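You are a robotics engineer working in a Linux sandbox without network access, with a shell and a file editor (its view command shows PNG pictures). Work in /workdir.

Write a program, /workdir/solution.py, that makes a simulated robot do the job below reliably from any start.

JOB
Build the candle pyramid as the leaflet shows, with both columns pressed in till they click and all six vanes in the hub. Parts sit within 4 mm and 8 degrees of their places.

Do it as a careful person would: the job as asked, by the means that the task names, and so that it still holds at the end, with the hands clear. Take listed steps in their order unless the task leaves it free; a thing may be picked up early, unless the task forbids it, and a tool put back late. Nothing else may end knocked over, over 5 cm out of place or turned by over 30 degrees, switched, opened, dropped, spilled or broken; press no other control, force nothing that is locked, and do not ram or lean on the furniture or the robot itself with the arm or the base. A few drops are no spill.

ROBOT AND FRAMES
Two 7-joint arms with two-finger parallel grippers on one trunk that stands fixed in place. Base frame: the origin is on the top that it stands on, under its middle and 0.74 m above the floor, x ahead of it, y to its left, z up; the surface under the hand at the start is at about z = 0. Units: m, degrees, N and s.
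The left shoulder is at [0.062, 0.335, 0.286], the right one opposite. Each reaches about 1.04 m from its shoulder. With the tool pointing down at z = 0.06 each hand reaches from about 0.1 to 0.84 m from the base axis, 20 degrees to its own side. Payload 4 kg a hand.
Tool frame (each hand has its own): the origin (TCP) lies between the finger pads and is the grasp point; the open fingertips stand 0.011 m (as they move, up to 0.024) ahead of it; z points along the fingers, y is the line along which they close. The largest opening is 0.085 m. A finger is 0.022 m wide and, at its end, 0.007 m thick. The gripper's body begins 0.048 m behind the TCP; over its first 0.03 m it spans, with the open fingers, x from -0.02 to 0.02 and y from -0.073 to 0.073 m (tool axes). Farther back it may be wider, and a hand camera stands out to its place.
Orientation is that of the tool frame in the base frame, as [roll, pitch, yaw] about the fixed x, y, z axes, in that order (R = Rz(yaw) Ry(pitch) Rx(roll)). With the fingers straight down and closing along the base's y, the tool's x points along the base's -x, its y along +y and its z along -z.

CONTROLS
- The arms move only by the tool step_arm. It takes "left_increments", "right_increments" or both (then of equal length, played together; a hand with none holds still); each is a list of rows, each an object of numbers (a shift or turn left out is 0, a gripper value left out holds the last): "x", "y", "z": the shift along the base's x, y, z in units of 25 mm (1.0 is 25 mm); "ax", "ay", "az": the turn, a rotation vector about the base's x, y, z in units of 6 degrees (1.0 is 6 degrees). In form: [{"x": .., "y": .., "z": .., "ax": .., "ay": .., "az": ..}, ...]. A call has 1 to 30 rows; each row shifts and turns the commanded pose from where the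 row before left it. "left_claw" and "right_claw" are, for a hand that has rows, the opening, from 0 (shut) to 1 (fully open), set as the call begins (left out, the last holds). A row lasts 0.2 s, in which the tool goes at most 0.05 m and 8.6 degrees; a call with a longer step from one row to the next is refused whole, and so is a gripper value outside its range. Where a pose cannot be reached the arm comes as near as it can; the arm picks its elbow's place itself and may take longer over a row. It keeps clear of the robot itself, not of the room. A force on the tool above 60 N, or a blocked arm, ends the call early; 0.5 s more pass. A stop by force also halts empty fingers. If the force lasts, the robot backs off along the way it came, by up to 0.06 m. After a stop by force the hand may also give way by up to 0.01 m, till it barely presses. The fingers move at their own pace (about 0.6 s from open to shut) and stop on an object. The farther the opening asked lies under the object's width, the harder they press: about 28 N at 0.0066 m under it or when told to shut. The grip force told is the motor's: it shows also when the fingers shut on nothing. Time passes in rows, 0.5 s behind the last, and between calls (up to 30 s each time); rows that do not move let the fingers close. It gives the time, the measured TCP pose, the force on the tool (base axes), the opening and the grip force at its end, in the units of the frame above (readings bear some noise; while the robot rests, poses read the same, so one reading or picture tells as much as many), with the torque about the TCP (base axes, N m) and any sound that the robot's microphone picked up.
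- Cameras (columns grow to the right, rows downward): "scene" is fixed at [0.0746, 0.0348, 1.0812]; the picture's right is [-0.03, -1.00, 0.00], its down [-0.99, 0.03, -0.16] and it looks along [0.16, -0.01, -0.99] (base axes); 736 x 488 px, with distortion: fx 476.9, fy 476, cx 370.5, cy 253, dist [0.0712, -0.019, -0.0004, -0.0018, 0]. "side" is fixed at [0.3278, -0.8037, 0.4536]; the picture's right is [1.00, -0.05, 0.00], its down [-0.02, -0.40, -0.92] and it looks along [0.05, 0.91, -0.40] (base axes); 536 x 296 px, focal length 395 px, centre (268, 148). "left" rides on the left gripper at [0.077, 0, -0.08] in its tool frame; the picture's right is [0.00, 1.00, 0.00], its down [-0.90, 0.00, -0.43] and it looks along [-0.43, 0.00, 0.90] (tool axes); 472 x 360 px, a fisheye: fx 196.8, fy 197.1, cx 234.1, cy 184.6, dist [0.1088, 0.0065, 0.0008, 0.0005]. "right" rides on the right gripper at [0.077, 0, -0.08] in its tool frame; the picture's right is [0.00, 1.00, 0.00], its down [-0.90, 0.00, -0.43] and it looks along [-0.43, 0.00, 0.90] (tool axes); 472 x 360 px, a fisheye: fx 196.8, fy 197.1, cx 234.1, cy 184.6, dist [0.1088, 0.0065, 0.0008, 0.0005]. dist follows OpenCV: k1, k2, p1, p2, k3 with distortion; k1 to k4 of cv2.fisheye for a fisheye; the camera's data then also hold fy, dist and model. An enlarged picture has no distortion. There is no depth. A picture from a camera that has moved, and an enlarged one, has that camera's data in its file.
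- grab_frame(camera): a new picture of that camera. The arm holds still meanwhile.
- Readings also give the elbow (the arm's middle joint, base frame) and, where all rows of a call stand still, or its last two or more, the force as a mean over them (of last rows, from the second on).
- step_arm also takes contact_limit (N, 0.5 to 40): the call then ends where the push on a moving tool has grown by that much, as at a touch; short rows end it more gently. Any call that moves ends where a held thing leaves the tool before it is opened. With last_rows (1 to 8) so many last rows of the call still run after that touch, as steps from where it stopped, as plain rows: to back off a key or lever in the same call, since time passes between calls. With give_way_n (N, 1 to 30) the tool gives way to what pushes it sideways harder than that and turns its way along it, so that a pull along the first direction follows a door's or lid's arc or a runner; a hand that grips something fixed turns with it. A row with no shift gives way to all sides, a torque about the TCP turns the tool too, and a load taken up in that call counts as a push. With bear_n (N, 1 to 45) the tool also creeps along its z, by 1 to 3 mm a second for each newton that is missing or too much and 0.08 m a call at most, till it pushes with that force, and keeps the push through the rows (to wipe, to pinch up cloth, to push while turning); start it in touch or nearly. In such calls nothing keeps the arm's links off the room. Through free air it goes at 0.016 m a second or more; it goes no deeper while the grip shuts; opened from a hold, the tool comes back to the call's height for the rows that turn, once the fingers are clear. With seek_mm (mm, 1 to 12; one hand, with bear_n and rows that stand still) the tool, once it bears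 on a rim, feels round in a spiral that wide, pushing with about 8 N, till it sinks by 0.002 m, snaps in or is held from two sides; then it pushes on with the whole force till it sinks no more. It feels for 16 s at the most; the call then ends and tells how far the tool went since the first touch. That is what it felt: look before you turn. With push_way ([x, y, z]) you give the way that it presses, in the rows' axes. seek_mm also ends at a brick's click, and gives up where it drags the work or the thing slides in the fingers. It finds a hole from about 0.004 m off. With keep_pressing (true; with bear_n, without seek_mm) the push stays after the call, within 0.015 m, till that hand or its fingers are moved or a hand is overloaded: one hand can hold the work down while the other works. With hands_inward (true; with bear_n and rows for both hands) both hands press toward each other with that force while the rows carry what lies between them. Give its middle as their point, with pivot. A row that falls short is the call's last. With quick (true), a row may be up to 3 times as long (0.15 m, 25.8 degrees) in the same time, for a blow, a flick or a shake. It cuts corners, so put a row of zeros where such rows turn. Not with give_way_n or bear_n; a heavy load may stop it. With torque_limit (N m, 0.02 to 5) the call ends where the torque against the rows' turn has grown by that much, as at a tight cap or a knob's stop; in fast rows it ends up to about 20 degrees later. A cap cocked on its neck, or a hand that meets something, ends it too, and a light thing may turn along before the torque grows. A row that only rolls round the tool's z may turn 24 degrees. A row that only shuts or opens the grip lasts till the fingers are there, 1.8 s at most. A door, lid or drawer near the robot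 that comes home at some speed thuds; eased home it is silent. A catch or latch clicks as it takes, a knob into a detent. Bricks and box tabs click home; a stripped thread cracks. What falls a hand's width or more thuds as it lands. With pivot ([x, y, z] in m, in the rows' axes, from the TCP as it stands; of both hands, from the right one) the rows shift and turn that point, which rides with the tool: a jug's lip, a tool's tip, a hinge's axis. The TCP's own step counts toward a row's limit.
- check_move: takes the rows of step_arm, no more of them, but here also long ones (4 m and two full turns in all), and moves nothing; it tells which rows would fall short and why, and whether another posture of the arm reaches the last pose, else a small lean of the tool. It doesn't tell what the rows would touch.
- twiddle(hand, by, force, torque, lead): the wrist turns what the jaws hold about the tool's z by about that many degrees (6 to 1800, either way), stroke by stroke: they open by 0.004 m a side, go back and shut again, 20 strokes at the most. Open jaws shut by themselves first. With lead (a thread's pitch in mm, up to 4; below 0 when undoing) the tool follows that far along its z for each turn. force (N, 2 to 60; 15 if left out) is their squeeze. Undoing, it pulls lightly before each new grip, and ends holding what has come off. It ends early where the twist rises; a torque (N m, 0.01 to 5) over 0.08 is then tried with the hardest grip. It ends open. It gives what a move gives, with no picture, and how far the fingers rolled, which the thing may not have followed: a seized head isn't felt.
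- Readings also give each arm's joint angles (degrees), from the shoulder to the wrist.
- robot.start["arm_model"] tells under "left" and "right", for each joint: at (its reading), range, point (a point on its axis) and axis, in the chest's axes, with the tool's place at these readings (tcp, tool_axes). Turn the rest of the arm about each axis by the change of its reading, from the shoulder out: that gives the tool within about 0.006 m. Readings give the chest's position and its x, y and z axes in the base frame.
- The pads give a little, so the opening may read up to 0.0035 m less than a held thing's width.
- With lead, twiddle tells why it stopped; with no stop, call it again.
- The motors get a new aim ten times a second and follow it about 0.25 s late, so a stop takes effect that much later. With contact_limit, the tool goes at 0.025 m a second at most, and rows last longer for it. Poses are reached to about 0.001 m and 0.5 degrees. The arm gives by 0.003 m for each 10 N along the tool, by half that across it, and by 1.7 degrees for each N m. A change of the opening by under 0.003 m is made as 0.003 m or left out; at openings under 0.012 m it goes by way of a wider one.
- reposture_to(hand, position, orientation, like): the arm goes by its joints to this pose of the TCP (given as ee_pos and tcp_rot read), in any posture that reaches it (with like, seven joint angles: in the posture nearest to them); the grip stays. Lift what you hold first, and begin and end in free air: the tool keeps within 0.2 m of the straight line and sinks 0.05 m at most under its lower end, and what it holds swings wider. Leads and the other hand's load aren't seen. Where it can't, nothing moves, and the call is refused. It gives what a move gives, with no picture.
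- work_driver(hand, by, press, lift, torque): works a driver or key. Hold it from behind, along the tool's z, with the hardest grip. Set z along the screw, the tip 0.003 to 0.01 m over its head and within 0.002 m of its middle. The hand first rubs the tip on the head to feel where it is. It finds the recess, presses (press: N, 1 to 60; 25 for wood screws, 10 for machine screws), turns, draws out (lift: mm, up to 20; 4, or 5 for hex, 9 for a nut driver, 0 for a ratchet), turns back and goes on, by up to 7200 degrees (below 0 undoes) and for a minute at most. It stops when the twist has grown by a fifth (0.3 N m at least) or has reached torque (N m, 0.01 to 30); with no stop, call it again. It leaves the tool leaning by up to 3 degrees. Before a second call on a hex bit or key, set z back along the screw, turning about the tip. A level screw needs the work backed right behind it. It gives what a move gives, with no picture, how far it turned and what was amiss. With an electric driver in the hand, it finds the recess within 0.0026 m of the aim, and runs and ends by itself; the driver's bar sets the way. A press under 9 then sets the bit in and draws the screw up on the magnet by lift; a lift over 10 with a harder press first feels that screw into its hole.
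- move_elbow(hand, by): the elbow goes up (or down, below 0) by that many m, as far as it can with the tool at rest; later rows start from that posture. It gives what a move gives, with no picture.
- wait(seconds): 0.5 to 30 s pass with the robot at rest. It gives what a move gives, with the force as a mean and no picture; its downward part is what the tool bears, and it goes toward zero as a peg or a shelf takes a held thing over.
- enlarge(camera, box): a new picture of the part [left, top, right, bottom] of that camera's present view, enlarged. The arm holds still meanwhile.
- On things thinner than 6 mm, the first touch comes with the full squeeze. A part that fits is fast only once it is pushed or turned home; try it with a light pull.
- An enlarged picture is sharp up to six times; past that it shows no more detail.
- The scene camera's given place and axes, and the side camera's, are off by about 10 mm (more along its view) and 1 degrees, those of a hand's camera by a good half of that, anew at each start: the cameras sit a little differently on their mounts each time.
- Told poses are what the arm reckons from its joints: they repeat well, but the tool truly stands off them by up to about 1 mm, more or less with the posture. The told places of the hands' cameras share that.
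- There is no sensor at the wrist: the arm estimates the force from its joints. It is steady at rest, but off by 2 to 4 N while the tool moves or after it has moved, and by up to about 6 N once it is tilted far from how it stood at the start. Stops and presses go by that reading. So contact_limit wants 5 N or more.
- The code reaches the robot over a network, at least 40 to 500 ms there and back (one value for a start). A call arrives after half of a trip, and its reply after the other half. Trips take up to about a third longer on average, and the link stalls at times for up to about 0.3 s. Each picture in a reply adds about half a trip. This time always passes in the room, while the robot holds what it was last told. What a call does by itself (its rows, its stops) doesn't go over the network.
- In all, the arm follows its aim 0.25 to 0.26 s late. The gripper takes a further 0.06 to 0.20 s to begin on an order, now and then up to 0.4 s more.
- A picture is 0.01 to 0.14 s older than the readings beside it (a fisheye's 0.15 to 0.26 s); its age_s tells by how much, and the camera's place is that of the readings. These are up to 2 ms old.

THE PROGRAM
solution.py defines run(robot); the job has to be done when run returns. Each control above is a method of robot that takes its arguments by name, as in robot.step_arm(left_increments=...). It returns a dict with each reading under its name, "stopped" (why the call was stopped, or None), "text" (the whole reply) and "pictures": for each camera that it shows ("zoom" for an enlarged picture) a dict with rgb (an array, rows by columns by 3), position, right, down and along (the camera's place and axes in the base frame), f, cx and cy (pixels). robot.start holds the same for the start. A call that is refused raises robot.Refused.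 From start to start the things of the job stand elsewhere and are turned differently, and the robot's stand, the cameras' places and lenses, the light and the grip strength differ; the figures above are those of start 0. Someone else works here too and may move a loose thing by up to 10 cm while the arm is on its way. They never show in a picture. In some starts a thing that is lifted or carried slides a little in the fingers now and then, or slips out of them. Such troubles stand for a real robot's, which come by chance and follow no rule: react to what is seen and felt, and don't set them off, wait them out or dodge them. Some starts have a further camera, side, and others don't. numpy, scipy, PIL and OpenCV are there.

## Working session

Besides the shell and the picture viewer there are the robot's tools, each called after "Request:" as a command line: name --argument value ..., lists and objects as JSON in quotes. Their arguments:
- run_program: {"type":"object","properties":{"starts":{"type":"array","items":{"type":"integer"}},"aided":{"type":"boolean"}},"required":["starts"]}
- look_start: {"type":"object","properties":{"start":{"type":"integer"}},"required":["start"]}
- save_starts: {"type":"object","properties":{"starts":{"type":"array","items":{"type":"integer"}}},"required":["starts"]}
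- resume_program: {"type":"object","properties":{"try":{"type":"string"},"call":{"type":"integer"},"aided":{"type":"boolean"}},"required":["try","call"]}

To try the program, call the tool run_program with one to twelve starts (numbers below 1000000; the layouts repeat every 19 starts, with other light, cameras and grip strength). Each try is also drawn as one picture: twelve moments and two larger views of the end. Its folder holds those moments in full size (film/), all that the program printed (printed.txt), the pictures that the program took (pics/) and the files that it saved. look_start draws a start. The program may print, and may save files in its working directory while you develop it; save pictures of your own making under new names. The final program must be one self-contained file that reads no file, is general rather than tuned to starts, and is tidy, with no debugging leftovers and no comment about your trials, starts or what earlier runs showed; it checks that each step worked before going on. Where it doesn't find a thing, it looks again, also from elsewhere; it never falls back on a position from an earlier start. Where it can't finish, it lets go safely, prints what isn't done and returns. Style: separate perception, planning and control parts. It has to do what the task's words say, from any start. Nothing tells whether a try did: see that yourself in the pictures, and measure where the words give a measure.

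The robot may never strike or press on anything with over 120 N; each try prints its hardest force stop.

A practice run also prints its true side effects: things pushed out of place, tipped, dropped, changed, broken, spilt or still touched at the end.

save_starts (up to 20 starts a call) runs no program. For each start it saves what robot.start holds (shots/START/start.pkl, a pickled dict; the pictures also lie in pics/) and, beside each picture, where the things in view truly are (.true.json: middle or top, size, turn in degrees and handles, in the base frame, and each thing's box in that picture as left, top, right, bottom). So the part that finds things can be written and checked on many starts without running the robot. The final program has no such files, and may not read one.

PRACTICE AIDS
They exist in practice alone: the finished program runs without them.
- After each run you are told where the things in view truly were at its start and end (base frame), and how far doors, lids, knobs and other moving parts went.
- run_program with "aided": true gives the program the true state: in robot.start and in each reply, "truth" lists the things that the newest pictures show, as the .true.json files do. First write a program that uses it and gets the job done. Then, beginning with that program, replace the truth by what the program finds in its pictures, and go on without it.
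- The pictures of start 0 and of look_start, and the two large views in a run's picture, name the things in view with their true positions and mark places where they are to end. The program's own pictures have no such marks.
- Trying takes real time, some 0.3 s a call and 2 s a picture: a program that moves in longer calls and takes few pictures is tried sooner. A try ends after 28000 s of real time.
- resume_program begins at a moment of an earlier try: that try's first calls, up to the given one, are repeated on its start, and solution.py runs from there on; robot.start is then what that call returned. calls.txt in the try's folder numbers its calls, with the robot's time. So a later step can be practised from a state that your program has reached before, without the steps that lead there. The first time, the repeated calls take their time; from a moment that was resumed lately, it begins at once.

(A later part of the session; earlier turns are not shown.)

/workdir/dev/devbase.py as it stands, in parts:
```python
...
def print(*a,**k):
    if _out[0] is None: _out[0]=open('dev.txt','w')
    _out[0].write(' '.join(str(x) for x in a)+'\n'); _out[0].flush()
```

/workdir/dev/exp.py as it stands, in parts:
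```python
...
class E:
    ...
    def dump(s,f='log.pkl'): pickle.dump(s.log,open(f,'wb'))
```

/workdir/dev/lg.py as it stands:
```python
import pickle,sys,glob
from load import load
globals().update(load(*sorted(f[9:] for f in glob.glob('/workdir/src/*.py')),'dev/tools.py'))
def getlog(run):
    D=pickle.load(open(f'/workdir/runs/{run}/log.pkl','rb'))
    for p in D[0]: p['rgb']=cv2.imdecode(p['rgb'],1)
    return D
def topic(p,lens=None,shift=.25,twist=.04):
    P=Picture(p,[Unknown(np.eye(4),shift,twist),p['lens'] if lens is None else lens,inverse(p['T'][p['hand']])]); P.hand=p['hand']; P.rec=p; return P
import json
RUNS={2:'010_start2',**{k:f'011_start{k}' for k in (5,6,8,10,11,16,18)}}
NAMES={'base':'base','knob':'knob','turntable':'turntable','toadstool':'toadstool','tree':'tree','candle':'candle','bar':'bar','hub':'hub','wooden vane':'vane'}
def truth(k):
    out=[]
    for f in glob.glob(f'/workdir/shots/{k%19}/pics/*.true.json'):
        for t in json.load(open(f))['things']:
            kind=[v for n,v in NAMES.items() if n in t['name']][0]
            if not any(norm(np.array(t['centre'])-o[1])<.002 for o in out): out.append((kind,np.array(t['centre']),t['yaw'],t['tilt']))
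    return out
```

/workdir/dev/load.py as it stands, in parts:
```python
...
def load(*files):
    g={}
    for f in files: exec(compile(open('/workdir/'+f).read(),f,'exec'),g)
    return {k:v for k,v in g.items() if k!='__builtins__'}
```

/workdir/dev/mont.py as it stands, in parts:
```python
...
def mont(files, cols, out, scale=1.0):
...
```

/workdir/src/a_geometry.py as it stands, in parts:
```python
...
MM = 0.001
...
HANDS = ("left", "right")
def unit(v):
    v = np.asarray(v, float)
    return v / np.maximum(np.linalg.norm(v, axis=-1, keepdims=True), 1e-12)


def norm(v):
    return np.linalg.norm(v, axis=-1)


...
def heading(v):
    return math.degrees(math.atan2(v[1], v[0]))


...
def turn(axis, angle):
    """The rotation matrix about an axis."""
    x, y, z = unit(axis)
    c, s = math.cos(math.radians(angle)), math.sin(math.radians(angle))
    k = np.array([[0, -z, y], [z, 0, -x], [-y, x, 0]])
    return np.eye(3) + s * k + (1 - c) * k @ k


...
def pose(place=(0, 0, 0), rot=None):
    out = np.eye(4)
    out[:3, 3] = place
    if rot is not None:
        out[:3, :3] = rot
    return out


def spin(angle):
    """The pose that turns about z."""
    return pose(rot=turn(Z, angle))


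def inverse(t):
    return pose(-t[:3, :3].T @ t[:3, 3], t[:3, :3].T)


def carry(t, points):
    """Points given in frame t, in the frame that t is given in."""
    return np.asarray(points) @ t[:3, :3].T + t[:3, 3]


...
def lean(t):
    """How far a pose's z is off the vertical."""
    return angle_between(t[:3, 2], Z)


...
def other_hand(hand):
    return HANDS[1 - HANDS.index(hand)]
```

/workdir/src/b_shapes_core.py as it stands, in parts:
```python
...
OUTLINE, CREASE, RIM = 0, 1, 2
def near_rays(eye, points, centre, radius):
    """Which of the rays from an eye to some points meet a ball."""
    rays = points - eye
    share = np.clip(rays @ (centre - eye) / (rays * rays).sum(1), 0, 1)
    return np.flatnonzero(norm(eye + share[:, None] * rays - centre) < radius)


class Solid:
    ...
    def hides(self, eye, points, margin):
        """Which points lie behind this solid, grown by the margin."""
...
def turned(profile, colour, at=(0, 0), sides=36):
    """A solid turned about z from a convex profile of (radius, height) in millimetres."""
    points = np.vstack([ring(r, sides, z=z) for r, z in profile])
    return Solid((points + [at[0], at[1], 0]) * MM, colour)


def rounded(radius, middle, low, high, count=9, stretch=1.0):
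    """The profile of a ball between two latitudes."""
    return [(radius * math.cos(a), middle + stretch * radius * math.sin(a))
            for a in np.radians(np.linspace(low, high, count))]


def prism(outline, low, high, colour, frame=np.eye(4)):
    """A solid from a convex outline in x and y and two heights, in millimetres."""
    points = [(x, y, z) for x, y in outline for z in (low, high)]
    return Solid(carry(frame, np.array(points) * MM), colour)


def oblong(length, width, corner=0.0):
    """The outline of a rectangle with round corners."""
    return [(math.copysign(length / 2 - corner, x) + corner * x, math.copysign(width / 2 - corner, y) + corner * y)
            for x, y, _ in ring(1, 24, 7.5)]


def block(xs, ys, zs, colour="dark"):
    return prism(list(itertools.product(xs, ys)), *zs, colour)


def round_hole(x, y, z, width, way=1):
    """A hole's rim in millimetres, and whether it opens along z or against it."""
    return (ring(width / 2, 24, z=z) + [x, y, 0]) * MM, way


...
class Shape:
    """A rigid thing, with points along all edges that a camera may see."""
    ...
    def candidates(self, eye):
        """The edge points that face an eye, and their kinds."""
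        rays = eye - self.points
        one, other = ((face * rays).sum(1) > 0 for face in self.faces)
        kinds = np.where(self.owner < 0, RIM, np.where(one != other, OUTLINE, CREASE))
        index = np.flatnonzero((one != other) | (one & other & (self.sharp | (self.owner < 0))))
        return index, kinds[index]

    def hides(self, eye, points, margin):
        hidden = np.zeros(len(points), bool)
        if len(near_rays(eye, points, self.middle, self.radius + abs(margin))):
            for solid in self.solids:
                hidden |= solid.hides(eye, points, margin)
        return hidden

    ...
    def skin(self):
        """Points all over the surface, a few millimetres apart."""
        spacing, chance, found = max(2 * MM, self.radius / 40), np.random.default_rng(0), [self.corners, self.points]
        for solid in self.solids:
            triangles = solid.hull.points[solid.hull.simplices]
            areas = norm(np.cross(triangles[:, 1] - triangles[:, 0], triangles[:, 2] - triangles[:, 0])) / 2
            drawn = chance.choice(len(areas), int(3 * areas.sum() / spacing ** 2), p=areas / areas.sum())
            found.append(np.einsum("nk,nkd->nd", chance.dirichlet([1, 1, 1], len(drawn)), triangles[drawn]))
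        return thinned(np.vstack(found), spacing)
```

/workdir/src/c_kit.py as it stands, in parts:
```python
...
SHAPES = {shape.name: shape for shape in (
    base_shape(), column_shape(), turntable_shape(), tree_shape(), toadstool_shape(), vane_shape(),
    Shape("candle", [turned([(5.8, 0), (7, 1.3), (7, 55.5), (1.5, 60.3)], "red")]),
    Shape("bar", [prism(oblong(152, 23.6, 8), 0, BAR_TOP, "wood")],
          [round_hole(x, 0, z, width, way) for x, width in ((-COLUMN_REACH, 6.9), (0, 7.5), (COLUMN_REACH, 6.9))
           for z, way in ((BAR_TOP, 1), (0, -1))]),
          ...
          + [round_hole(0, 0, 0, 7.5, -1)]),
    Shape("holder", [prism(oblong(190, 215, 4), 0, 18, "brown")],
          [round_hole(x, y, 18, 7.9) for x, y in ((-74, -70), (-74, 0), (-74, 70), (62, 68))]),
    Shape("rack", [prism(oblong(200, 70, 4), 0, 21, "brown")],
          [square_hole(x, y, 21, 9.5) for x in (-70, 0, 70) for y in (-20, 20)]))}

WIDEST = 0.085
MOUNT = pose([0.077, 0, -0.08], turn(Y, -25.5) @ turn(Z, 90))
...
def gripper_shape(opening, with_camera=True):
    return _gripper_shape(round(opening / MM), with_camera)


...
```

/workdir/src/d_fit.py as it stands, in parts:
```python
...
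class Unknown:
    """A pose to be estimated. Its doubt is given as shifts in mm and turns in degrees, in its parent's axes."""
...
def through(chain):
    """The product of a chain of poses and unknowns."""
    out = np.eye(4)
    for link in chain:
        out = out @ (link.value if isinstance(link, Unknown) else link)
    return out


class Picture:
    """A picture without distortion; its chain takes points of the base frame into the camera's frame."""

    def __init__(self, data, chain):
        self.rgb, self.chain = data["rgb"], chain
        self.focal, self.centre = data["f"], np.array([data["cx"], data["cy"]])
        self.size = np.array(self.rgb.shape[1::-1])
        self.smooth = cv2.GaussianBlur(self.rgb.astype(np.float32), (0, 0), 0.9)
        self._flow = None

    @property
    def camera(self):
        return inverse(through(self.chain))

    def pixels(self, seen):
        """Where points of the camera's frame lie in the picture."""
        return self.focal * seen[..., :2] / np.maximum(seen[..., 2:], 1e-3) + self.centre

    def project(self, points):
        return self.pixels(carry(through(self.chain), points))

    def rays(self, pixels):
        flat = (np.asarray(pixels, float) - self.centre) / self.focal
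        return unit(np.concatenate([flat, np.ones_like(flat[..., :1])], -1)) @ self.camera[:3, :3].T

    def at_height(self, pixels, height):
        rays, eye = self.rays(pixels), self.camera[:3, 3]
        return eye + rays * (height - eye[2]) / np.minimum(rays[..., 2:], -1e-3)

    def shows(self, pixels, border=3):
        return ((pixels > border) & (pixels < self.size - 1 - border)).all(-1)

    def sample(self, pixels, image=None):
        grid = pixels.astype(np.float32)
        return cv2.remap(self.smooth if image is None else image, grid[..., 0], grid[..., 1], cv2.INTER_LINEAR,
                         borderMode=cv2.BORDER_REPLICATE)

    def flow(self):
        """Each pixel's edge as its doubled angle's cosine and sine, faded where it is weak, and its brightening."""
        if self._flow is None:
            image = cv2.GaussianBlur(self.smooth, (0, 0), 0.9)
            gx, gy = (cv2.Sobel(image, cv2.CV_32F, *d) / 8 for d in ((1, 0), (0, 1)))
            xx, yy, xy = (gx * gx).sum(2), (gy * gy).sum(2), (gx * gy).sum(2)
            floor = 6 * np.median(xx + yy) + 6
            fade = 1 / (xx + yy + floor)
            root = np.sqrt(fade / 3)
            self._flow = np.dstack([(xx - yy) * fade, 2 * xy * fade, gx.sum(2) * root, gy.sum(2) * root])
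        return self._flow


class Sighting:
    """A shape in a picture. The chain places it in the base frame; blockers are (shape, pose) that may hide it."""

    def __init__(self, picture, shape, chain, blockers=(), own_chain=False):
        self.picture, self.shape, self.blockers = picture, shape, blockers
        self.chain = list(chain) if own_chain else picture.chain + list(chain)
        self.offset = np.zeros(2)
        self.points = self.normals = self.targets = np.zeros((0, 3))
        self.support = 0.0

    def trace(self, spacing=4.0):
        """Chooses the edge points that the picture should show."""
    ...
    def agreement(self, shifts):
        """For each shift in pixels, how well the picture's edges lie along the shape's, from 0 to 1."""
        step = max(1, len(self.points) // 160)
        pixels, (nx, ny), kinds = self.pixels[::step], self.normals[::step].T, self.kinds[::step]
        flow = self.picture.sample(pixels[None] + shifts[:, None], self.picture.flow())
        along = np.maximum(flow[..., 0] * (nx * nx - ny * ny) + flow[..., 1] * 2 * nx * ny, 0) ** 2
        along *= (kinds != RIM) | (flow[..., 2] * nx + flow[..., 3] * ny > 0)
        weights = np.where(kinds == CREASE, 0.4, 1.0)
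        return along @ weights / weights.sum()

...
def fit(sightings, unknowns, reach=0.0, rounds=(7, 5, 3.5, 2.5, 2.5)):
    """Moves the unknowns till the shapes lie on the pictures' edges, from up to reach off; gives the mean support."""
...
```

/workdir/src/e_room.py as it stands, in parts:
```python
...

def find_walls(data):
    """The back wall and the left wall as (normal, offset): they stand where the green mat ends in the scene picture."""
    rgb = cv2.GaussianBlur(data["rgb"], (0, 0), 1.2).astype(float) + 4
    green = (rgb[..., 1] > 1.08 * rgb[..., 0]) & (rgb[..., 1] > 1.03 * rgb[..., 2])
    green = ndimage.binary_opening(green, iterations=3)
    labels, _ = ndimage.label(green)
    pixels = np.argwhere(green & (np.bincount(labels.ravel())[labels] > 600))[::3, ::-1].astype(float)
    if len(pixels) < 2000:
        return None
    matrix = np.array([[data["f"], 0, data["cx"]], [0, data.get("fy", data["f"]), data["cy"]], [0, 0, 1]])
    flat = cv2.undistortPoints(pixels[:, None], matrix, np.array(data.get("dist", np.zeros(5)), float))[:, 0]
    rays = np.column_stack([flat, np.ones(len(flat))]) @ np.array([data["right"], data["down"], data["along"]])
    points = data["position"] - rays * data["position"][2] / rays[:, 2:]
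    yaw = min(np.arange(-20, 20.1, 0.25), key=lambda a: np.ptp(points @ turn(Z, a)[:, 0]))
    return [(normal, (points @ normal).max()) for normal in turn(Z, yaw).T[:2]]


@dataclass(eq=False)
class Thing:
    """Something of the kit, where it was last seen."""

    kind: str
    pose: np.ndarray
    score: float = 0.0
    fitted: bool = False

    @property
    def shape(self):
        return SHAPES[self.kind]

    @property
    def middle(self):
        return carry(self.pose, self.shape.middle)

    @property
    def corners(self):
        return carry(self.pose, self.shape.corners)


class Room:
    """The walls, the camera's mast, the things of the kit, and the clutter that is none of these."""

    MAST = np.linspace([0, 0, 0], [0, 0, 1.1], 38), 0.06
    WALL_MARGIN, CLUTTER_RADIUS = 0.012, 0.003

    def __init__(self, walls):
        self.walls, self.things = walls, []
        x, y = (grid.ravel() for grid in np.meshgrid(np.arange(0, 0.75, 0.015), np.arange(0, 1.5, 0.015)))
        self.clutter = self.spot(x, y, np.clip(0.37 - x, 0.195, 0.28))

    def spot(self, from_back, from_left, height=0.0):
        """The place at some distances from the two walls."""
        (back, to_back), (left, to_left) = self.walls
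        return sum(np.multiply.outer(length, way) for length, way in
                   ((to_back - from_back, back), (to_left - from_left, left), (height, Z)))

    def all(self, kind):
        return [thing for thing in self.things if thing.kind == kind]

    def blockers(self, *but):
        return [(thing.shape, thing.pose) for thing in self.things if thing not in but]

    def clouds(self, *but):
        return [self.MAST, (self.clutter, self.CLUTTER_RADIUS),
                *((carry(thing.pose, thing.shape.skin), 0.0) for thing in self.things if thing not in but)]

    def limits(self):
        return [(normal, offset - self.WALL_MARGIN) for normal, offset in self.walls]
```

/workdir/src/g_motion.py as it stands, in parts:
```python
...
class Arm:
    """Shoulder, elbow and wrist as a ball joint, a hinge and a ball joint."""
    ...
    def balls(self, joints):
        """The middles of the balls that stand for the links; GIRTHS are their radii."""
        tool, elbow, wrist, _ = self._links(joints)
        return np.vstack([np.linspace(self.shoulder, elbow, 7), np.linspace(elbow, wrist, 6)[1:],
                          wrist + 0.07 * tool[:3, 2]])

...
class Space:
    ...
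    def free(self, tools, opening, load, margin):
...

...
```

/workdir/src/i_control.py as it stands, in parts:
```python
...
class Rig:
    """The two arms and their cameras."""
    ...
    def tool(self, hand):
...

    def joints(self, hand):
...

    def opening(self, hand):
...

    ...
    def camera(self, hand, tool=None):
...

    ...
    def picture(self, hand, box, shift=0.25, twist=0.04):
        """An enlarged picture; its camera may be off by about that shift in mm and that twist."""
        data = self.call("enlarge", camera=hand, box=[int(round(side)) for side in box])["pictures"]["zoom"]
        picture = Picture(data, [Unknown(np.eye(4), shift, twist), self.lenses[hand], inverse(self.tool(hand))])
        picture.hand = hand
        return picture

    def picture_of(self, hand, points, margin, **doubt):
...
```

View /workdir/view/a.png

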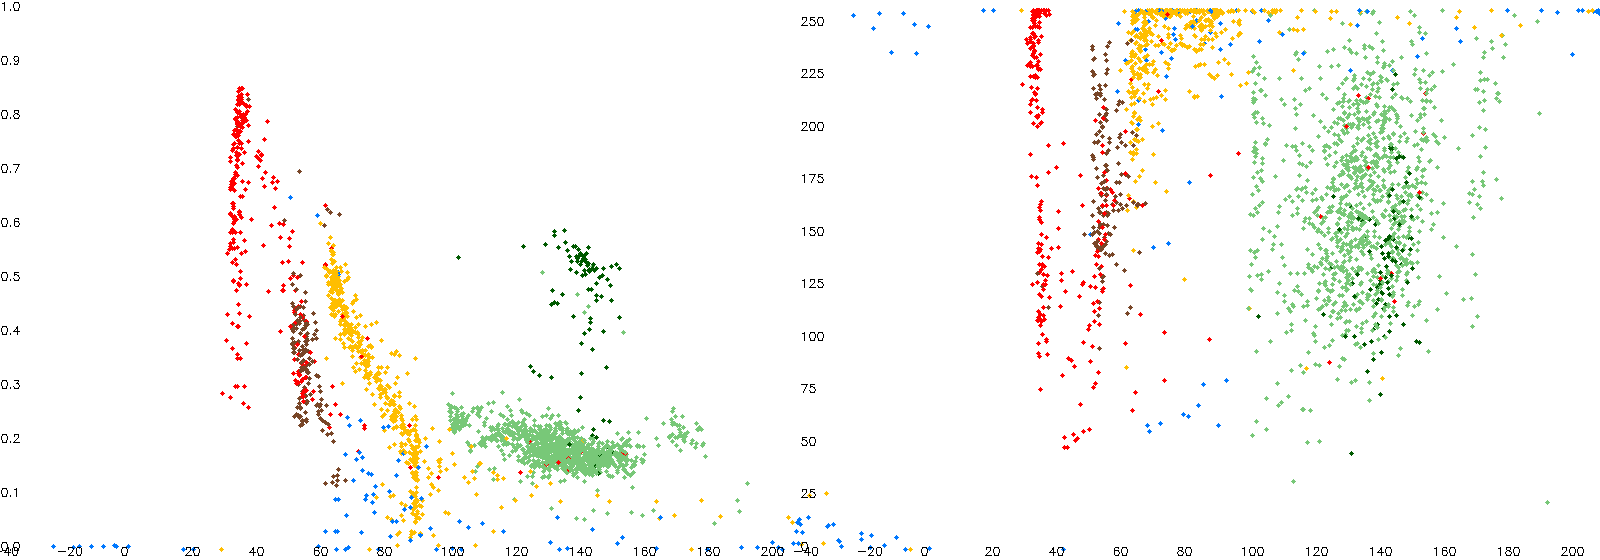

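```bash
cd /workdir && python3 - <<'EOF'
p='/workdir/src/d_fit.py'; s=open(p).read()
a=s.index("class Picture:"); b=s.index("    @property\n    def camera")
s=s[:a]+'''class Picture:
    """A picture without distortion; its chain takes points of the base frame into the camera's frame.

    The chain's first link is the camera's wobble. The cover is the robot's own parts, as (shape, pose).
    """

    GRAIN = 100

    def __init__(self, data, chain, hand, cover=()):
        self.chain, self.hand, self.cover = chain, hand, list(cover)
        self.focal, self.centre = data["f"], np.array([data["cx"], data["cy"]])
        self.size = np.array(data["rgb"].shape[1::-1])
        self.smooth = cv2.GaussianBlur(data["rgb"].astype(np.int16) * self.GRAIN, (0, 0), 0.9)

    @property
    def wobble(self):
        return self.chain[0]

'''+s[b:]
a=s.index("    def at_height("); b=s.index("    def shows(")
s=s[:a]+s[b:]
a=s.index("    def rays("); b=s.index("    def shows(")
s=s[:a]+s[b:]
a=s.index("    def sample("); b=s.index("class Sighting:")
s=s[:a]+'''    def sample(self, pixels, image=None):
        grid = pixels.astype(np.float32)
        return cv2.remap(self.smooth if image is None else image, grid[..., 0], grid[..., 1], cv2.INTER_LINEAR,
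                         borderMode=cv2.BORDER_REPLICATE) / np.float32(self.GRAIN)

    @functools.cached_property
    def flow(self):
        """Each pixel's edge as its doubled angle's cosine and sine, faded where it is weak, and its brightening."""
        image = cv2.GaussianBlur(self.smooth / np.float32(self.GRAIN), (0, 0), 0.9)
        gx, gy = (cv2.Sobel(image, cv2.CV_32F, *d) / 8 for d in ((1, 0), (0, 1)))
        xx, yy, xy = (gx * gx).sum(2), (gy * gy).sum(2), (gx * gy).sum(2)
        fade = 1 / (xx + yy + 6 * np.median(xx + yy) + 6)
        root = np.sqrt(fade / 3)
        flow = np.dstack([(xx - yy) * fade, 2 * xy * fade, gx.sum(2) * root, gy.sum(2) * root])
        return (flow * self.GRAIN).round().astype(np.int8)

    def covered(self):
        """A mask of what the robot's own parts hide."""
        mask = np.zeros(self.size[::-1], np.uint8)
        for shape, where in self.cover:
            for solid in shape.solids:
                seen = carry(through(self.chain) @ where, solid.corners)
                if (seen[:, 2] > 0.01).sum() > 2:
                    cv2.fillConvexPoly(mask, cv2.convexHull(self.pixels(seen[seen[:, 2] > 0.01]).astype(np.int32)), 1)
        return cv2.dilate(mask, np.ones((9, 9), np.uint8)) > 0


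'''+s[b:]
s=s.replace("flow = self.picture.sample(pixels[None] + shifts[:, None], self.picture.flow())","flow = self.picture.sample(pixels[None] + shifts[:, None], self.picture.flow.astype(np.int16))")
s=s.replace('''    def __init__(self, picture, shape, chain, blockers=(), own_chain=False):
        self.picture, self.shape, self.blockers = picture, shape, blockers
        self.chain = list(chain) if own_chain else picture.chain + list(chain)
''','''    def __init__(self, picture, shape, chain, blockers=()):
        self.picture, self.shape, self.chain = picture, shape, picture.chain + list(chain)
        eye, middle = picture.camera[:3, 3], carry(through(chain), shape.middle)[None]
        self.blockers = [(other, where) for other, where in [*picture.cover, *blockers] if len(
            near_rays(eye, middle, carry(where, other.middle), other.radius + shape.radius + 0.02))]
''')
open(p,'w').write(s)

p='/workdir/src/c_kit.py'; s=open(p).read()
s=s.replace('''    Shape("holder", [prism(oblong(190, 215, 4), 0, 18, "brown")],
          [round_hole(x, y, 18, 7.9) for x, y in ((-74, -70), (-74, 0), (-74, 70), (62, 68))]),
''','''    Shape("holder", [prism(oblong(190, 215, 4), 0, 18, "brown")]),
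''')
s=s.replace('''WIDEST = 0.085''','''KIT = {"base": 1, "holder": 1, "rack": 1, "turntable": 1, "hub": 1, "bar": 1, "column": 2, "vane": 6, "candle": 4,
       "tree": 2, "toadstool": 1, "knob": 2}
HOLE_PERIODS = {"base": 180, "turntable": 120, "hub": 60}
OUTLINE_PERIODS = {"holder": 180, "rack": 180, "bar": 180, "vane": 360}
RESTS = {"base": [(0, 0)], "holder": [(0, 0)], "rack": [(0, 0)], "turntable": [(0, 0), (0, 31), (0, 103)],
         "hub": [(0, 0), (0, 180), (0, 90)], "bar": [(0, 0), (90, 0)], "column": [(0, 0), (0, 90)],
         "vane": [(-34, 9), (0, 0), (89, 0), (-89, 0), (150, 0)], "candle": [(0, 0), (0, 90)],
         "tree": [(0, 0), (0, 99), (0, 72)], "toadstool": [(0, 0), (0, 81), (0, 180)], "knob": [(0, 0), (0, 180)]}


def resting(kind, roll, pitch, level=0.0):
    """The pose of a part that rests at some level, with its middle over the origin."""
    rot, shape = turn(Y, pitch) @ turn(X, roll), SHAPES[kind]
    return pose([*-(rot @ shape.middle)[:2], level - (shape.corners @ rot[2]).min()], rot)


BALL = Shape("ball", [turned(rounded(65, 0, -75, 75, 5), "white", sides=10)], spacing=0.05)
PILLAR = Shape("pillar", [turned([(53, 0), (53, 290)], "white", sides=12)], spacing=0.05)
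MAST = Shape("mast", [turned([(50, 0), (50, 100)], "dark", sides=12), block((-85, 75), (-28, 28), (60, 125)),
                      turned([(22, 100), (22, 1000)], "dark", sides=8)], spacing=0.02)
WIDEST = 0.085''')
open(p,'w').write(s)

p='/workdir/src/i_control.py'; s=open(p).read()
s=s.replace('''        picture = Picture(data, [Unknown(np.eye(4), shift, twist), self.lenses[hand], inverse(self.tool(hand))])
        picture.hand = hand
        return picture
''','''        chain = [Unknown(np.eye(4), shift, twist), self.lenses[hand], inverse(self.tool(hand))]
        return Picture(data, chain, hand, self.cover(hand))

    def cover(self, hand):
        """The parts of the robot that may stand in the view of a hand's camera, as (shape, pose)."""
        other = other_hand(hand)
        return [(gripper_shape(self.opening(hand), False), self.tool(hand)), (MAST, np.eye(4)),
                (gripper_shape(self.opening(other)), self.tool(other)),
                *((BALL, pose(at)) for at in self.arms[other].balls(self.joints(other))),
                *((PILLAR, pose(arm.shoulder * [1, 1, 0])) for arm in self.arms.values())]
''')
open(p,'w').write(s)

p='/workdir/src/e_room.py'; s=open(p).read()
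s=s.replace('''def find_walls(data):
    """The back wall and the left wall as (normal, offset): they stand where the green mat ends in the scene picture."""''','''def walls_round(points):
    """The back wall and the left wall as (normal, offset), from points of the mat: they stand where it ends."""
    flat = points - points.mean(0)
    yaw = min(np.arange(-20, 20.1, 0.25), key=lambda a: np.ptp(flat @ turn(Z, a)[:, 0]) + (flat @ turn(Z, a)[:, 1]).max())
    return [(normal, (points @ normal).max()) for normal in turn(Z, yaw).T[:2]]


def find_walls(data):
    """The walls, from the green of the mat in a picture of the scene camera; None if there is too little of it."""''')
a=s.index("    points = data[\"position\"]"); b=s.index("@dataclass")
s=s[:a]+'''    return walls_round(data["position"] - rays * data["position"][2] / rays[:, 2:])


'''+s[b:]
s=s.replace('''    MAST = np.linspace([0, 0, 0], [0, 0, 1.1], 38), 0.06
''','').replace("return [self.MAST, (self","return [(MAST.skin, 0.015), (self")
open(p,'w').write(s)
p='/workdir/src/b_shapes_core.py'; s=open(p).read()
s=s.replace("spacing, chance, found = max(2 * MM, self.radius / 40), np.random.default_rng(0), [self.corners, self.points]","spacing, chance = max(2 * MM, self.radius / 40), np.random.default_rng(0)\n        found = [self.corners, self.points]")
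open(p,'w').write(s)
EOF
cat > src/f_find.py <<'EOF'


# ======================================================================================================================
# Perception 3: finding the parts by their colours, and checking them by their edges
# ======================================================================================================================

COLOURS = ("mat", "wood", "brown", "red", "green", "white")


def ramp(value, low, high):
    return np.clip((value - low) / (high - low), 0, 1)


def mat_colour(pictures):
    """The mat's colour as one camera shows it."""
    rgb = np.vstack([picture.smooth[::4, ::4].reshape(-1, 3) for picture in pictures]) / Picture.GRAIN
    green = (rgb[:, 1] > 1.03 * rgb[:, 0]) & (rgb[:, 1] > 1.06 * rgb[:, 2]) & (rgb[:, 1] > 50)
    return np.median(rgb[green], 0) if green.any() else np.array([128.0, 150.0, 123.0])


def colour_shares(rgb, mat):
    """How much some colours look like each of COLOURS, from 0 to 1."""
    clipped = ramp(rgb.max(-1), 236, 250)
    red, green, blue = np.moveaxis(rgb * (np.array([0.85, 1, 0.82]) / mat).astype(np.float32), -1, 0)
    top = np.maximum(np.maximum(red, green), blue) + 0.03
    warm, yellow = (red - green) / top, (green - blue) / top
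    scarlet = ramp(warm, 0.14, 0.26) * ramp(yellow - 0.3 * warm, 0.06, 0.0)
    timber = ramp(warm, -0.03, 0.04) * ramp(warm + yellow, 0.12, 0.24) * (1 - scarlet)
    pale = ramp(yellow - warm + 0.3 * (top - 1.2), -0.04, 0.08)
    fir = ramp(warm, -0.22, -0.32)
    return np.stack([ramp(warm, -0.03, -0.08) * (1 - fir) * ramp(yellow, 0.02, 0.08) * (1 - clipped),
                     np.maximum(timber * pale, clipped * (1 - scarlet) * ramp(warm, 0.2, 0.12)),
                     timber * (1 - pale), scarlet, fir,
                     np.maximum(ramp(warm, -0.09, -0.04), clipped) * ramp(yellow + np.maximum(warm, 0), 0.26, 0.16)
                     * ramp(top, 0.25, 0.45)], -1)


class Volume:
    """The colours that some pictures show, on average, through each cell of a box over the mat."""

    CELL, LEVEL = 2.5 * MM, 5 * MM

    def __init__(self, pictures, mats, low, high, top=0.135):
        self.low, self.count = np.array(low[:2]), np.ceil((np.array(high[:2]) - low[:2]) / self.CELL).astype(int)
        self.heights = np.arange(0, top, self.LEVEL)
        images = []
        for picture in pictures:
            shares = colour_shares(picture.smooth / np.float32(Picture.GRAIN), mats[picture.hand])
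            clear = ~picture.covered()[..., None]
            images.append((np.dstack([shares, clear]) * clear * 255).astype(np.uint8))
        self.colours = np.zeros((len(self.heights), *self.count, len(COLOURS)), np.uint8)
        self.free, self.seen = (np.zeros(self.colours.shape[:3], bool) for _ in range(2))
        for level, height in enumerate(self.heights):
            total = np.zeros((*self.count, len(COLOURS) + 1), np.uint16)
            for picture, image in zip(pictures, images):
                flat = self._flatten(picture, image, height)
                total += flat
                self.free[level] |= flat[..., 0] > 200
            self.seen[level] = total[..., -1] > 200
            self.colours[level] = total[..., :-1] * np.float32(255) / np.maximum(total[..., -1:], 300)

    def _flatten(self, picture, image, height):
        """An image of a picture, laid on the cells of one level."""
        cells = np.array([[0, self.CELL, self.low[0]], [self.CELL, 0, self.low[1]], [0, 0, height], [0, 0, 1]])
        lens = np.array([[picture.focal, 0, picture.centre[0]], [0, picture.focal, picture.centre[1]], [0, 0, 1]])
        return cv2.warpPerspective(image, lens @ through(picture.chain)[:3] @ cells, self.count[::-1].tolist(),
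                                   flags=cv2.INTER_LINEAR | cv2.WARP_INVERSE_MAP)

    def places(self, cells, height=0.0):
        return np.column_stack([self.low + cells * self.CELL, np.broadcast_to(height, len(cells))])

    def share(self, cells, points, colours):
        """For each cell, how much some points round it show their colours."""
        steps = np.round(points / [self.CELL, self.CELL, self.LEVEL]).astype(int)
        x, y = (np.clip(cells[:, k, None] + steps[:, k], 0, self.count[k] - 1) for k in (0, 1))
        return self.colours[np.clip(steps[:, 2], 0, len(self.heights) - 1), x, y, colours] / np.float32(255)

    def propose(self, kind, most):
        """The poses in which the colours best match a kind of part, as (match, pose)."""
        found = []
        for roll, pitch in RESTS[kind]:
            period = 360 if pitch % 180 else OUTLINE_PERIODS.get(kind, 1)
            for level in (0.0,) if kind in ("base", "holder", "rack") else (0.0, 0.009, 0.018):
                found += self._match(SHAPES[kind], resting(kind, roll, pitch, level), period, most, 1 - 3 * level)
        return sorted(found, key=lambda entry: -entry[0])

    def _match(self, shape, rest, period, most, worth):
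        inner, outer, colours, weights = template(shape, rest)
        key = np.flatnonzero(weights == weights.max())
        anchor = key[norm(inner[key, :2]).argmin()]
        level = min(round(inner[anchor, 2] / self.LEVEL), len(self.heights) - 1)
        stride = 1 if shape.radius < 0.03 else 2 if shape.radius < 0.11 else 3
        marks = np.argwhere(self.colours[level, ::stride, ::stride, colours[anchor]] > 90) * stride
        best, yaws = np.zeros(self.count, np.float32), np.zeros(self.count, np.float32)
        for yaw in np.arange(0, period, 15 if shape.radius < 0.03 else 7.5):
            inside, outside = inner @ turn(Z, yaw).T, outer @ turn(Z, yaw).T
            cells = np.clip(marks - np.round(inside[anchor, :2] / self.CELL).astype(int), 0, self.count - 1)
            cells = cells[self.share(cells, inside[::6], colours[::6]).mean(1) > 0.25]
            score = (self.share(cells, inside, colours) - 0.9 * self.share(cells, outside, colours)) @ weights
            better = score > best[tuple(cells.T)]
            best[tuple(cells[better].T)], yaws[tuple(cells[better].T)] = score[better], yaw
        peaks = np.argwhere((best > 0.2) & (best == ndimage.maximum_filter(best, 9)))
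        peaks = peaks[np.argsort(-best[tuple(peaks.T)])[:most]]
        return [(worth * best[tuple(cell)], pose(place, turn(Z, yaws[tuple(cell)])) @ rest)
                for cell, place in zip(peaks, self.places(peaks))]

    def clutter(self, known):
        """Points on all that stands on the mat and is none of the known (shape, pose). Leaflets lean back."""
        taken = np.zeros(self.count, np.uint8)
        for shape, where in known:
            for solid in shape.solids:
                cells = (carry(where, solid.corners)[:, :2] - self.low) / self.CELL
                cv2.fillConvexPoly(taken, cv2.convexHull(cells[:, ::-1].round().astype(np.int32)), 1)
        ground = ~self.free[0] & self.seen[0] & (ndimage.distance_transform_edt(1 - taken) * self.CELL > 0.008)
        ground = ndimage.binary_opening(ground, np.ones((3, 3)))
        paper = ndimage.uniform_filter(self.colours[0, ..., COLOURS.index("white")] / 255 * ground, 25) > 0.3
        paper = ndimage.binary_dilation(np.maximum.accumulate(paper, 0), iterations=8) & ground
        tallest = np.where(paper, np.minimum(2.1 * self.CELL * np.cumsum(paper, 0) + 0.012, 0.28), 0.13)
        carved = np.where(self.free.any(0), self.free.argmax(0) * self.LEVEL, 1.0)
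        heights = ndimage.grey_opening(np.minimum(tallest, carved) * ground, 3)
        heights = ndimage.maximum_filter(heights, 2)[::2, ::2]
        full = heights[..., None] > np.arange(0, 0.29, self.LEVEL)
        cells = np.argwhere(full & ~ndimage.binary_erosion(full, border_value=1))
        return self.places(2 * cells[:, :2] - 0.5, (cells[:, 2] + 1) * self.LEVEL)


def template(shape, rest):
    """Points just inside and just outside a part's outline from above, with their colours and weights."""
    eye = carry(inverse(rest), 0.6 * Z)
    index, kinds = shape.candidates(eye)
    index = index[kinds == OUTLINE]
    index = index[::max(1, len(index) // 300)]
    index = index[~shape.hides(eye, shape.points[index], -0.04 * MM)]
    points, outward = carry(rest, shape.points[index]), unit(shape.outward[index] @ rest[:3, :3].T * [1, 1, 0])
    depth = np.clip(0.07 * shape.radius, 2.5 * MM, 6 * MM)
    inner, outer, owners = points - depth * outward, points + 1.5 * depth * outward, shape.owner[index]
    keep = np.flatnonzero(~shape.hides(eye, carry(inverse(rest), outer * [1, 1, 0]), 0.5 * MM))
    keep = keep[::max(1, len(keep) // 36)]
    middles = carry(rest, [solid.middle for solid in shape.solids])
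    inner, outer = np.vstack([inner[keep], middles]), np.vstack([outer[keep], outer[keep[np.arange(len(middles)) % len(keep)]]])
    names = [shape.solids[k].colour for k in [*owners[keep], *range(len(middles))]]
    usable = np.array([name in COLOURS for name in names]) & (inner[:, 2] < 0.135)
    colours = np.array([COLOURS.index(name) for name in itertools.compress(names, usable)])
    weights = 1 / np.sqrt(np.bincount(colours)[colours])
    return inner[usable], outer[usable], colours, weights / weights.sum()


def colour_support(sightings, mats):
    """How much the pictures show a shape's own colours just inside its outline."""
    shares = []
    for sighting in (s for s in sightings if len(s.points)):
        picture, shape = sighting.picture, sighting.shape
        names = [shape.solids[k].colour for k in shape.owner[sighting.index]]
        use = (sighting.kinds == OUTLINE) & np.isin(names, COLOURS)
        if use.any():
            inside = sighting.pixels[use] - sighting.normals[use] * max(2.0, 1.3 * MM * picture.focal / sighting.depth)
            looks = colour_shares(picture.sample(inside[None])[0], mats[picture.hand])
            looks[:, 1:3] = np.maximum(looks[:, 1:3], 0.7 * looks[:, 2:0:-1])
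            shares.append(looks[np.arange(use.sum()), [COLOURS.index(n) for n in itertools.compress(names, use)]])
    return float(np.concatenate(shares).mean()) if shares else 0.0


def best_spin(kind, guess, pictures, blockers):
    """A round part's pose, turned about its axis to where the pictures show its holes."""
    def agreement(angle):
        sightings = [Sighting(picture, SHAPES[kind], [guess @ spin(angle)], blockers) for picture in pictures]
        return sum(s.agreement(np.zeros((1, 2)))[0] * len(s.points) for s in sightings if s.trace() >= 12)
    return guess @ spin(max(np.arange(0, HOLE_PERIODS[kind], 4.0 if kind == "base" else 6.0), key=agreement))


def examine(kind, guess, pictures, mats, blockers=(), shift=(5, 5, 3), twist=(8, 8, 10), reach=0.0, spun=False):
    """Fits a part to the pictures from a guess; its score tells how well edges and colours bear it out."""
    shape = SHAPES[kind]
    middle = Unknown(guess @ pose(shape.middle), shift, twist)
    sightings = [Sighting(picture, shape, [middle, pose(-shape.middle)], blockers) for picture in pictures
                 if picture.shows(picture.project(carry(guess, shape.middle)), -shape.radius * picture.focal)]
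    sightings = sorted((s for s in sightings if s.trace() >= 12), key=lambda s: -len(s.points))[:5]
    if not sightings:
        return Thing(kind, guess)
    pictures = [s.picture for s in sightings]
    support = fit(sightings, [middle], reach, (7, 5, 3.5, 2.5))
    found = middle.value @ pose(-shape.middle)
    if kind in HOLE_PERIODS and not spun and support > 0.25:
        return examine(kind, best_spin(kind, found, pictures[:3], blockers), pictures, mats, blockers, shift, twist, spun=True)
    return Thing(kind, found, support * min(1.0, 0.2 + colour_support(sightings, mats)))


def overlap(one, other):
    """Whether two things can't both be where they are."""
    if norm(one.middle - other.middle) > one.shape.radius + other.shape.radius:
        return False
    for a, b in ((one, other), (other, one)):
        points = carry(inverse(b.pose) @ a.pose, a.shape.skin[::max(1, len(a.shape.skin) // 200)])
        inside = sum((points @ s.planes[:, :3].T + s.planes[:, 3]).max(1) < 1.5 * MM for s in b.shape.solids) > 0
        if inside.mean() > 0.33:
            return True
    return False


def find_parts(volume, pictures, mats, wanted, known, least=0.42):
    """Up to so many things of each wanted kind that the pictures show besides the known ones."""
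    found = []
    for kind, count in wanted.items():
        tried, others = [], known + [thing for thing in found if thing.score > 0.6]
        blockers = [(thing.shape, thing.pose) for thing in others]
        proposals = volume.propose(kind, count + 4)
        for match, guess in proposals:
            hunch = Thing(kind, guess)
            rivals = [(m, t) for m, t in tried if norm(t.middle - hunch.middle) < 0.02]
            sure = [t for _, t in tried if t.score > 0.7]
            if (len(rivals) >= 4 or any(match < 0.65 * m for m, _ in rivals) or len(tried) > 5 * count + 10
                    or (len(sure) >= 2 * count and match < 0.5 * proposals[0][0])
                    or any(overlap(hunch, other) for other in others)):
                continue
            tried.append((match, examine(kind, guess, pictures, mats, blockers)))
        found += [thing for _, thing in tried if thing.score > least and -4 * MM < thing.corners[:, 2].min()]
    kept = []
    for thing in sorted(found, key=lambda t: -t.score):
        if sum(k.kind == thing.kind for k in kept) < wanted[thing.kind] and not any(overlap(thing, k) for k in known + kept):
            kept.append(thing)
    return kept


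def calibrate(pictures, things):
    """Fits each hand's camera mount and each arm's offset to pictures of big things; mends the pictures' chains."""
    lenses = {hand: Unknown(inverse(MOUNT), 6, 0.7) for hand in HANDS}
    offsets = {hand: Unknown(np.eye(4), 0.7, 0.001) for hand in HANDS}
    places = [Unknown(thing.pose, (6, 6, 0.2), (0.03, 0.03, 4)) for thing in things]
    for picture in pictures:
        picture.chain = [picture.wobble, lenses[picture.hand], picture.chain[2], offsets[picture.hand]]
    sightings = [Sighting(picture, thing.shape, [place]) for picture in pictures for thing, place in zip(things, places)]
    sightings = [s for s in sightings if s.trace() > 60]
    unknowns = [*lenses.values(), *offsets.values(), *places, *{s.picture.wobble: 0 for s in sightings}]
    fit(sightings, unknowns, 0.016, (7, 5, 4))
    support = fit(sightings, unknowns)
    for thing, place in zip(things, places):
        thing.pose = place.value
    return lenses, {hand: -offset.value[:3, 3] for hand, offset in offsets.items()}, support
EOF
cd dev && python3 - <<'EOF'
s=open('lg.py').read()
a=s.index("def topic"); b=s.index("import json")
s=s[:a]+'''ARMS={}
def topic(p,lens=None,shift=.25,twist=.04):
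    if not ARMS:
        st=pickle.load(open('/workdir/shots/0/start.pkl','rb')); ARMS.update({h:Arm(st['arm_model'][h],np.array(st['chest position'])) for h in HANDS})
    class R:
        arms=ARMS; tool=lambda s,h:p['T'][h]; joints=lambda s,h:p['q'][h]; opening=lambda s,h:p['opening'][h]
    P=Picture(p,[Unknown(np.eye(4),shift,twist),p['lens'] if lens is None else lens,inverse(p['T'][p['hand']])],p['hand'],Rig.cover(R(),p['hand'])); P.rec=p; P.rgb=p['rgb']; return P
'''+s[b:]
open('lg.py','w').write(s)
EOF
cat > f1.py <<'EOF'
from lg import *
import resource
def survey(k,show=True):
    L,walls,_=getlog(RUNS[k]); P=[topic(p) for p in L[:28]]; room=Room(walls); t=time.time()
    mats={h:mat_colour([p for p in P if p.hand==h]) for h in HANDS}
    lo,hi=room.spot(.79,1.25),room.spot(-.03,-.04)
    V=Volume(P,mats,lo,hi,.025)
    big=[]
    for kind in('base','holder','rack'):
        pr=V.propose(kind,3); g=pr[0][1]
        th=examine(kind,g,P[::-1][:1] if kind=='base' else P,mats,shift=(9,9,.1),twist=(.1,.1,5),reach=.012); big.append(th)
    lenses,offs,sup=calibrate(P,big); t1=time.time()
    V=Volume(P,mats,lo,hi); t2=time.time()
    things=big+find_parts(V,P,mats,{k:v for k,v in KIT.items() if k not in('base','holder','rack')},big); t3=time.time()
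    W=walls_round(V.places(np.argwhere(ndimage.binary_opening(V.colours[0,...,0]>150,iterations=2))))
    cl=V.clutter([(x.shape,x.pose) for x in things]+[(MAST,np.eye(4))]+[(PILLAR,pose(a.shoulder*[1,1,0])) for a in ARMS.values()])
    print(k,'cal %.2f'%sup,'sig',(np.sqrt(np.diag(lenses['left'].spread))[:3]*1e3).round(2),'t %.0f %.0f %.0f'%(t1-t,t2-t1,t3-t2),'walls %.3f %.3f (%.3f %.3f) yaw %.1f'%(W[0][1],W[1][1],walls[0][1],walls[1][1],heading(W[0][0])),'clutter',len(cl),'MB',resource.getrusage(0).ru_maxrss//1000)
    miss={kk:n-sum(x.kind==kk for x in things) for kk,n in KIT.items()}; print('  missing',{a:b for a,b in miss.items() if b},' scores',' '.join('%s%.0f'%(x.kind[:2],100*x.score) for x in things))
    errs=[]
    for kind,c,yaw,tilt in truth(k):
        x=min([x for x in things if x.kind==kind],key=lambda x:norm(x.middle-c),default=None)
        if x is None: continue
        d=(x.middle-c)*1e3; errs.append(d)
        if norm(d)>2.5 or abs(lean(x.pose)-tilt)>4: print('   off',kind,d.round(1),'tilt %.0f/%d'%(lean(x.pose),tilt),'%.2f'%x.score)
    im=np.zeros((*V.count,3),np.float32)
    for c,col in enumerate([(60,90,60),(60,200,240),(40,70,130),(0,0,255),(0,255,0),(255,255,255)]): im=np.maximum(im,V.colours[2,...,c,None]/255*col)
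    im=im.astype(np.uint8); hm=np.zeros(V.count,np.uint8)
    for p in cl[np.argsort(cl[:,2])]: cv2.circle(hm,tuple(((p[:2]-V.low)/V.CELL).round().astype(int)[::-1].tolist()),1,int(min(255,40+p[2]*760)),-1)
    hm=cv2.applyColorMap(hm,cv2.COLORMAP_INFERNO)
    for x in things:
        for so in x.shape.solids:
            cv2.polylines(hm,[cv2.convexHull(((carry(x.pose,so.corners)[:,:2]-V.low)/V.CELL)[:,::-1].round().astype(np.int32))],True,(255,255,0),1)
    pickle.dump(([(x.kind,x.pose,x.score) for x in things],cl,W),open(f'/tmp/room{k}.pkl','wb'))
    return im[::-1,::-1],hm[::-1,::-1]
if __name__=='__main__':
    ims=[i for k in sys.argv[1:] for i in survey(int(k))]
    mont(ims,2 if len(ims)<7 else 4,'../view/a.png',1.3 if len(ims)<5 else .9)
EOF
python3 f1.py 2 6
```

```text
2 cal 0.90 sig [0.29 0.28 0.58] t 3 1 12 walls 0.746 0.445 (0.747 0.431) yaw 0.0 clutter 45339 MB 288
  missing {'column': 2, 'tree': 1}  scores ba58 ho52 ra37 hu97 ca96 ca96 ca96 va95 ba95 kn93 kn93 ca92 va92 va92 va91 to89 va88 va85 tu84 tr54
   off tree [-0.2  0.7 -3.6] tilt 4/0 0.54
   off tree [-120.2  174.7   -3.6] tilt 4/0 0.54
6 cal 0.90 sig [0.32 0.25 0.58] t 4 1 14 walls 0.745 0.445 (0.754 0.440) yaw 0.0 clutter 50634 MB 295
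  missing {'column': 2}  scores ba39 ho22 ra43 ba97 hu95 va95 kn94 ca94 ca94 va92 kn92 va92 va92 ca89 va89 to87 tu85 tr83 va81 tr72 ca71
   off knob [-0.8 -0.3 -0.7] tilt 4/0 0.94
   off knob [-0.5 -0.9  0.4] tilt 5/0 0.92
```

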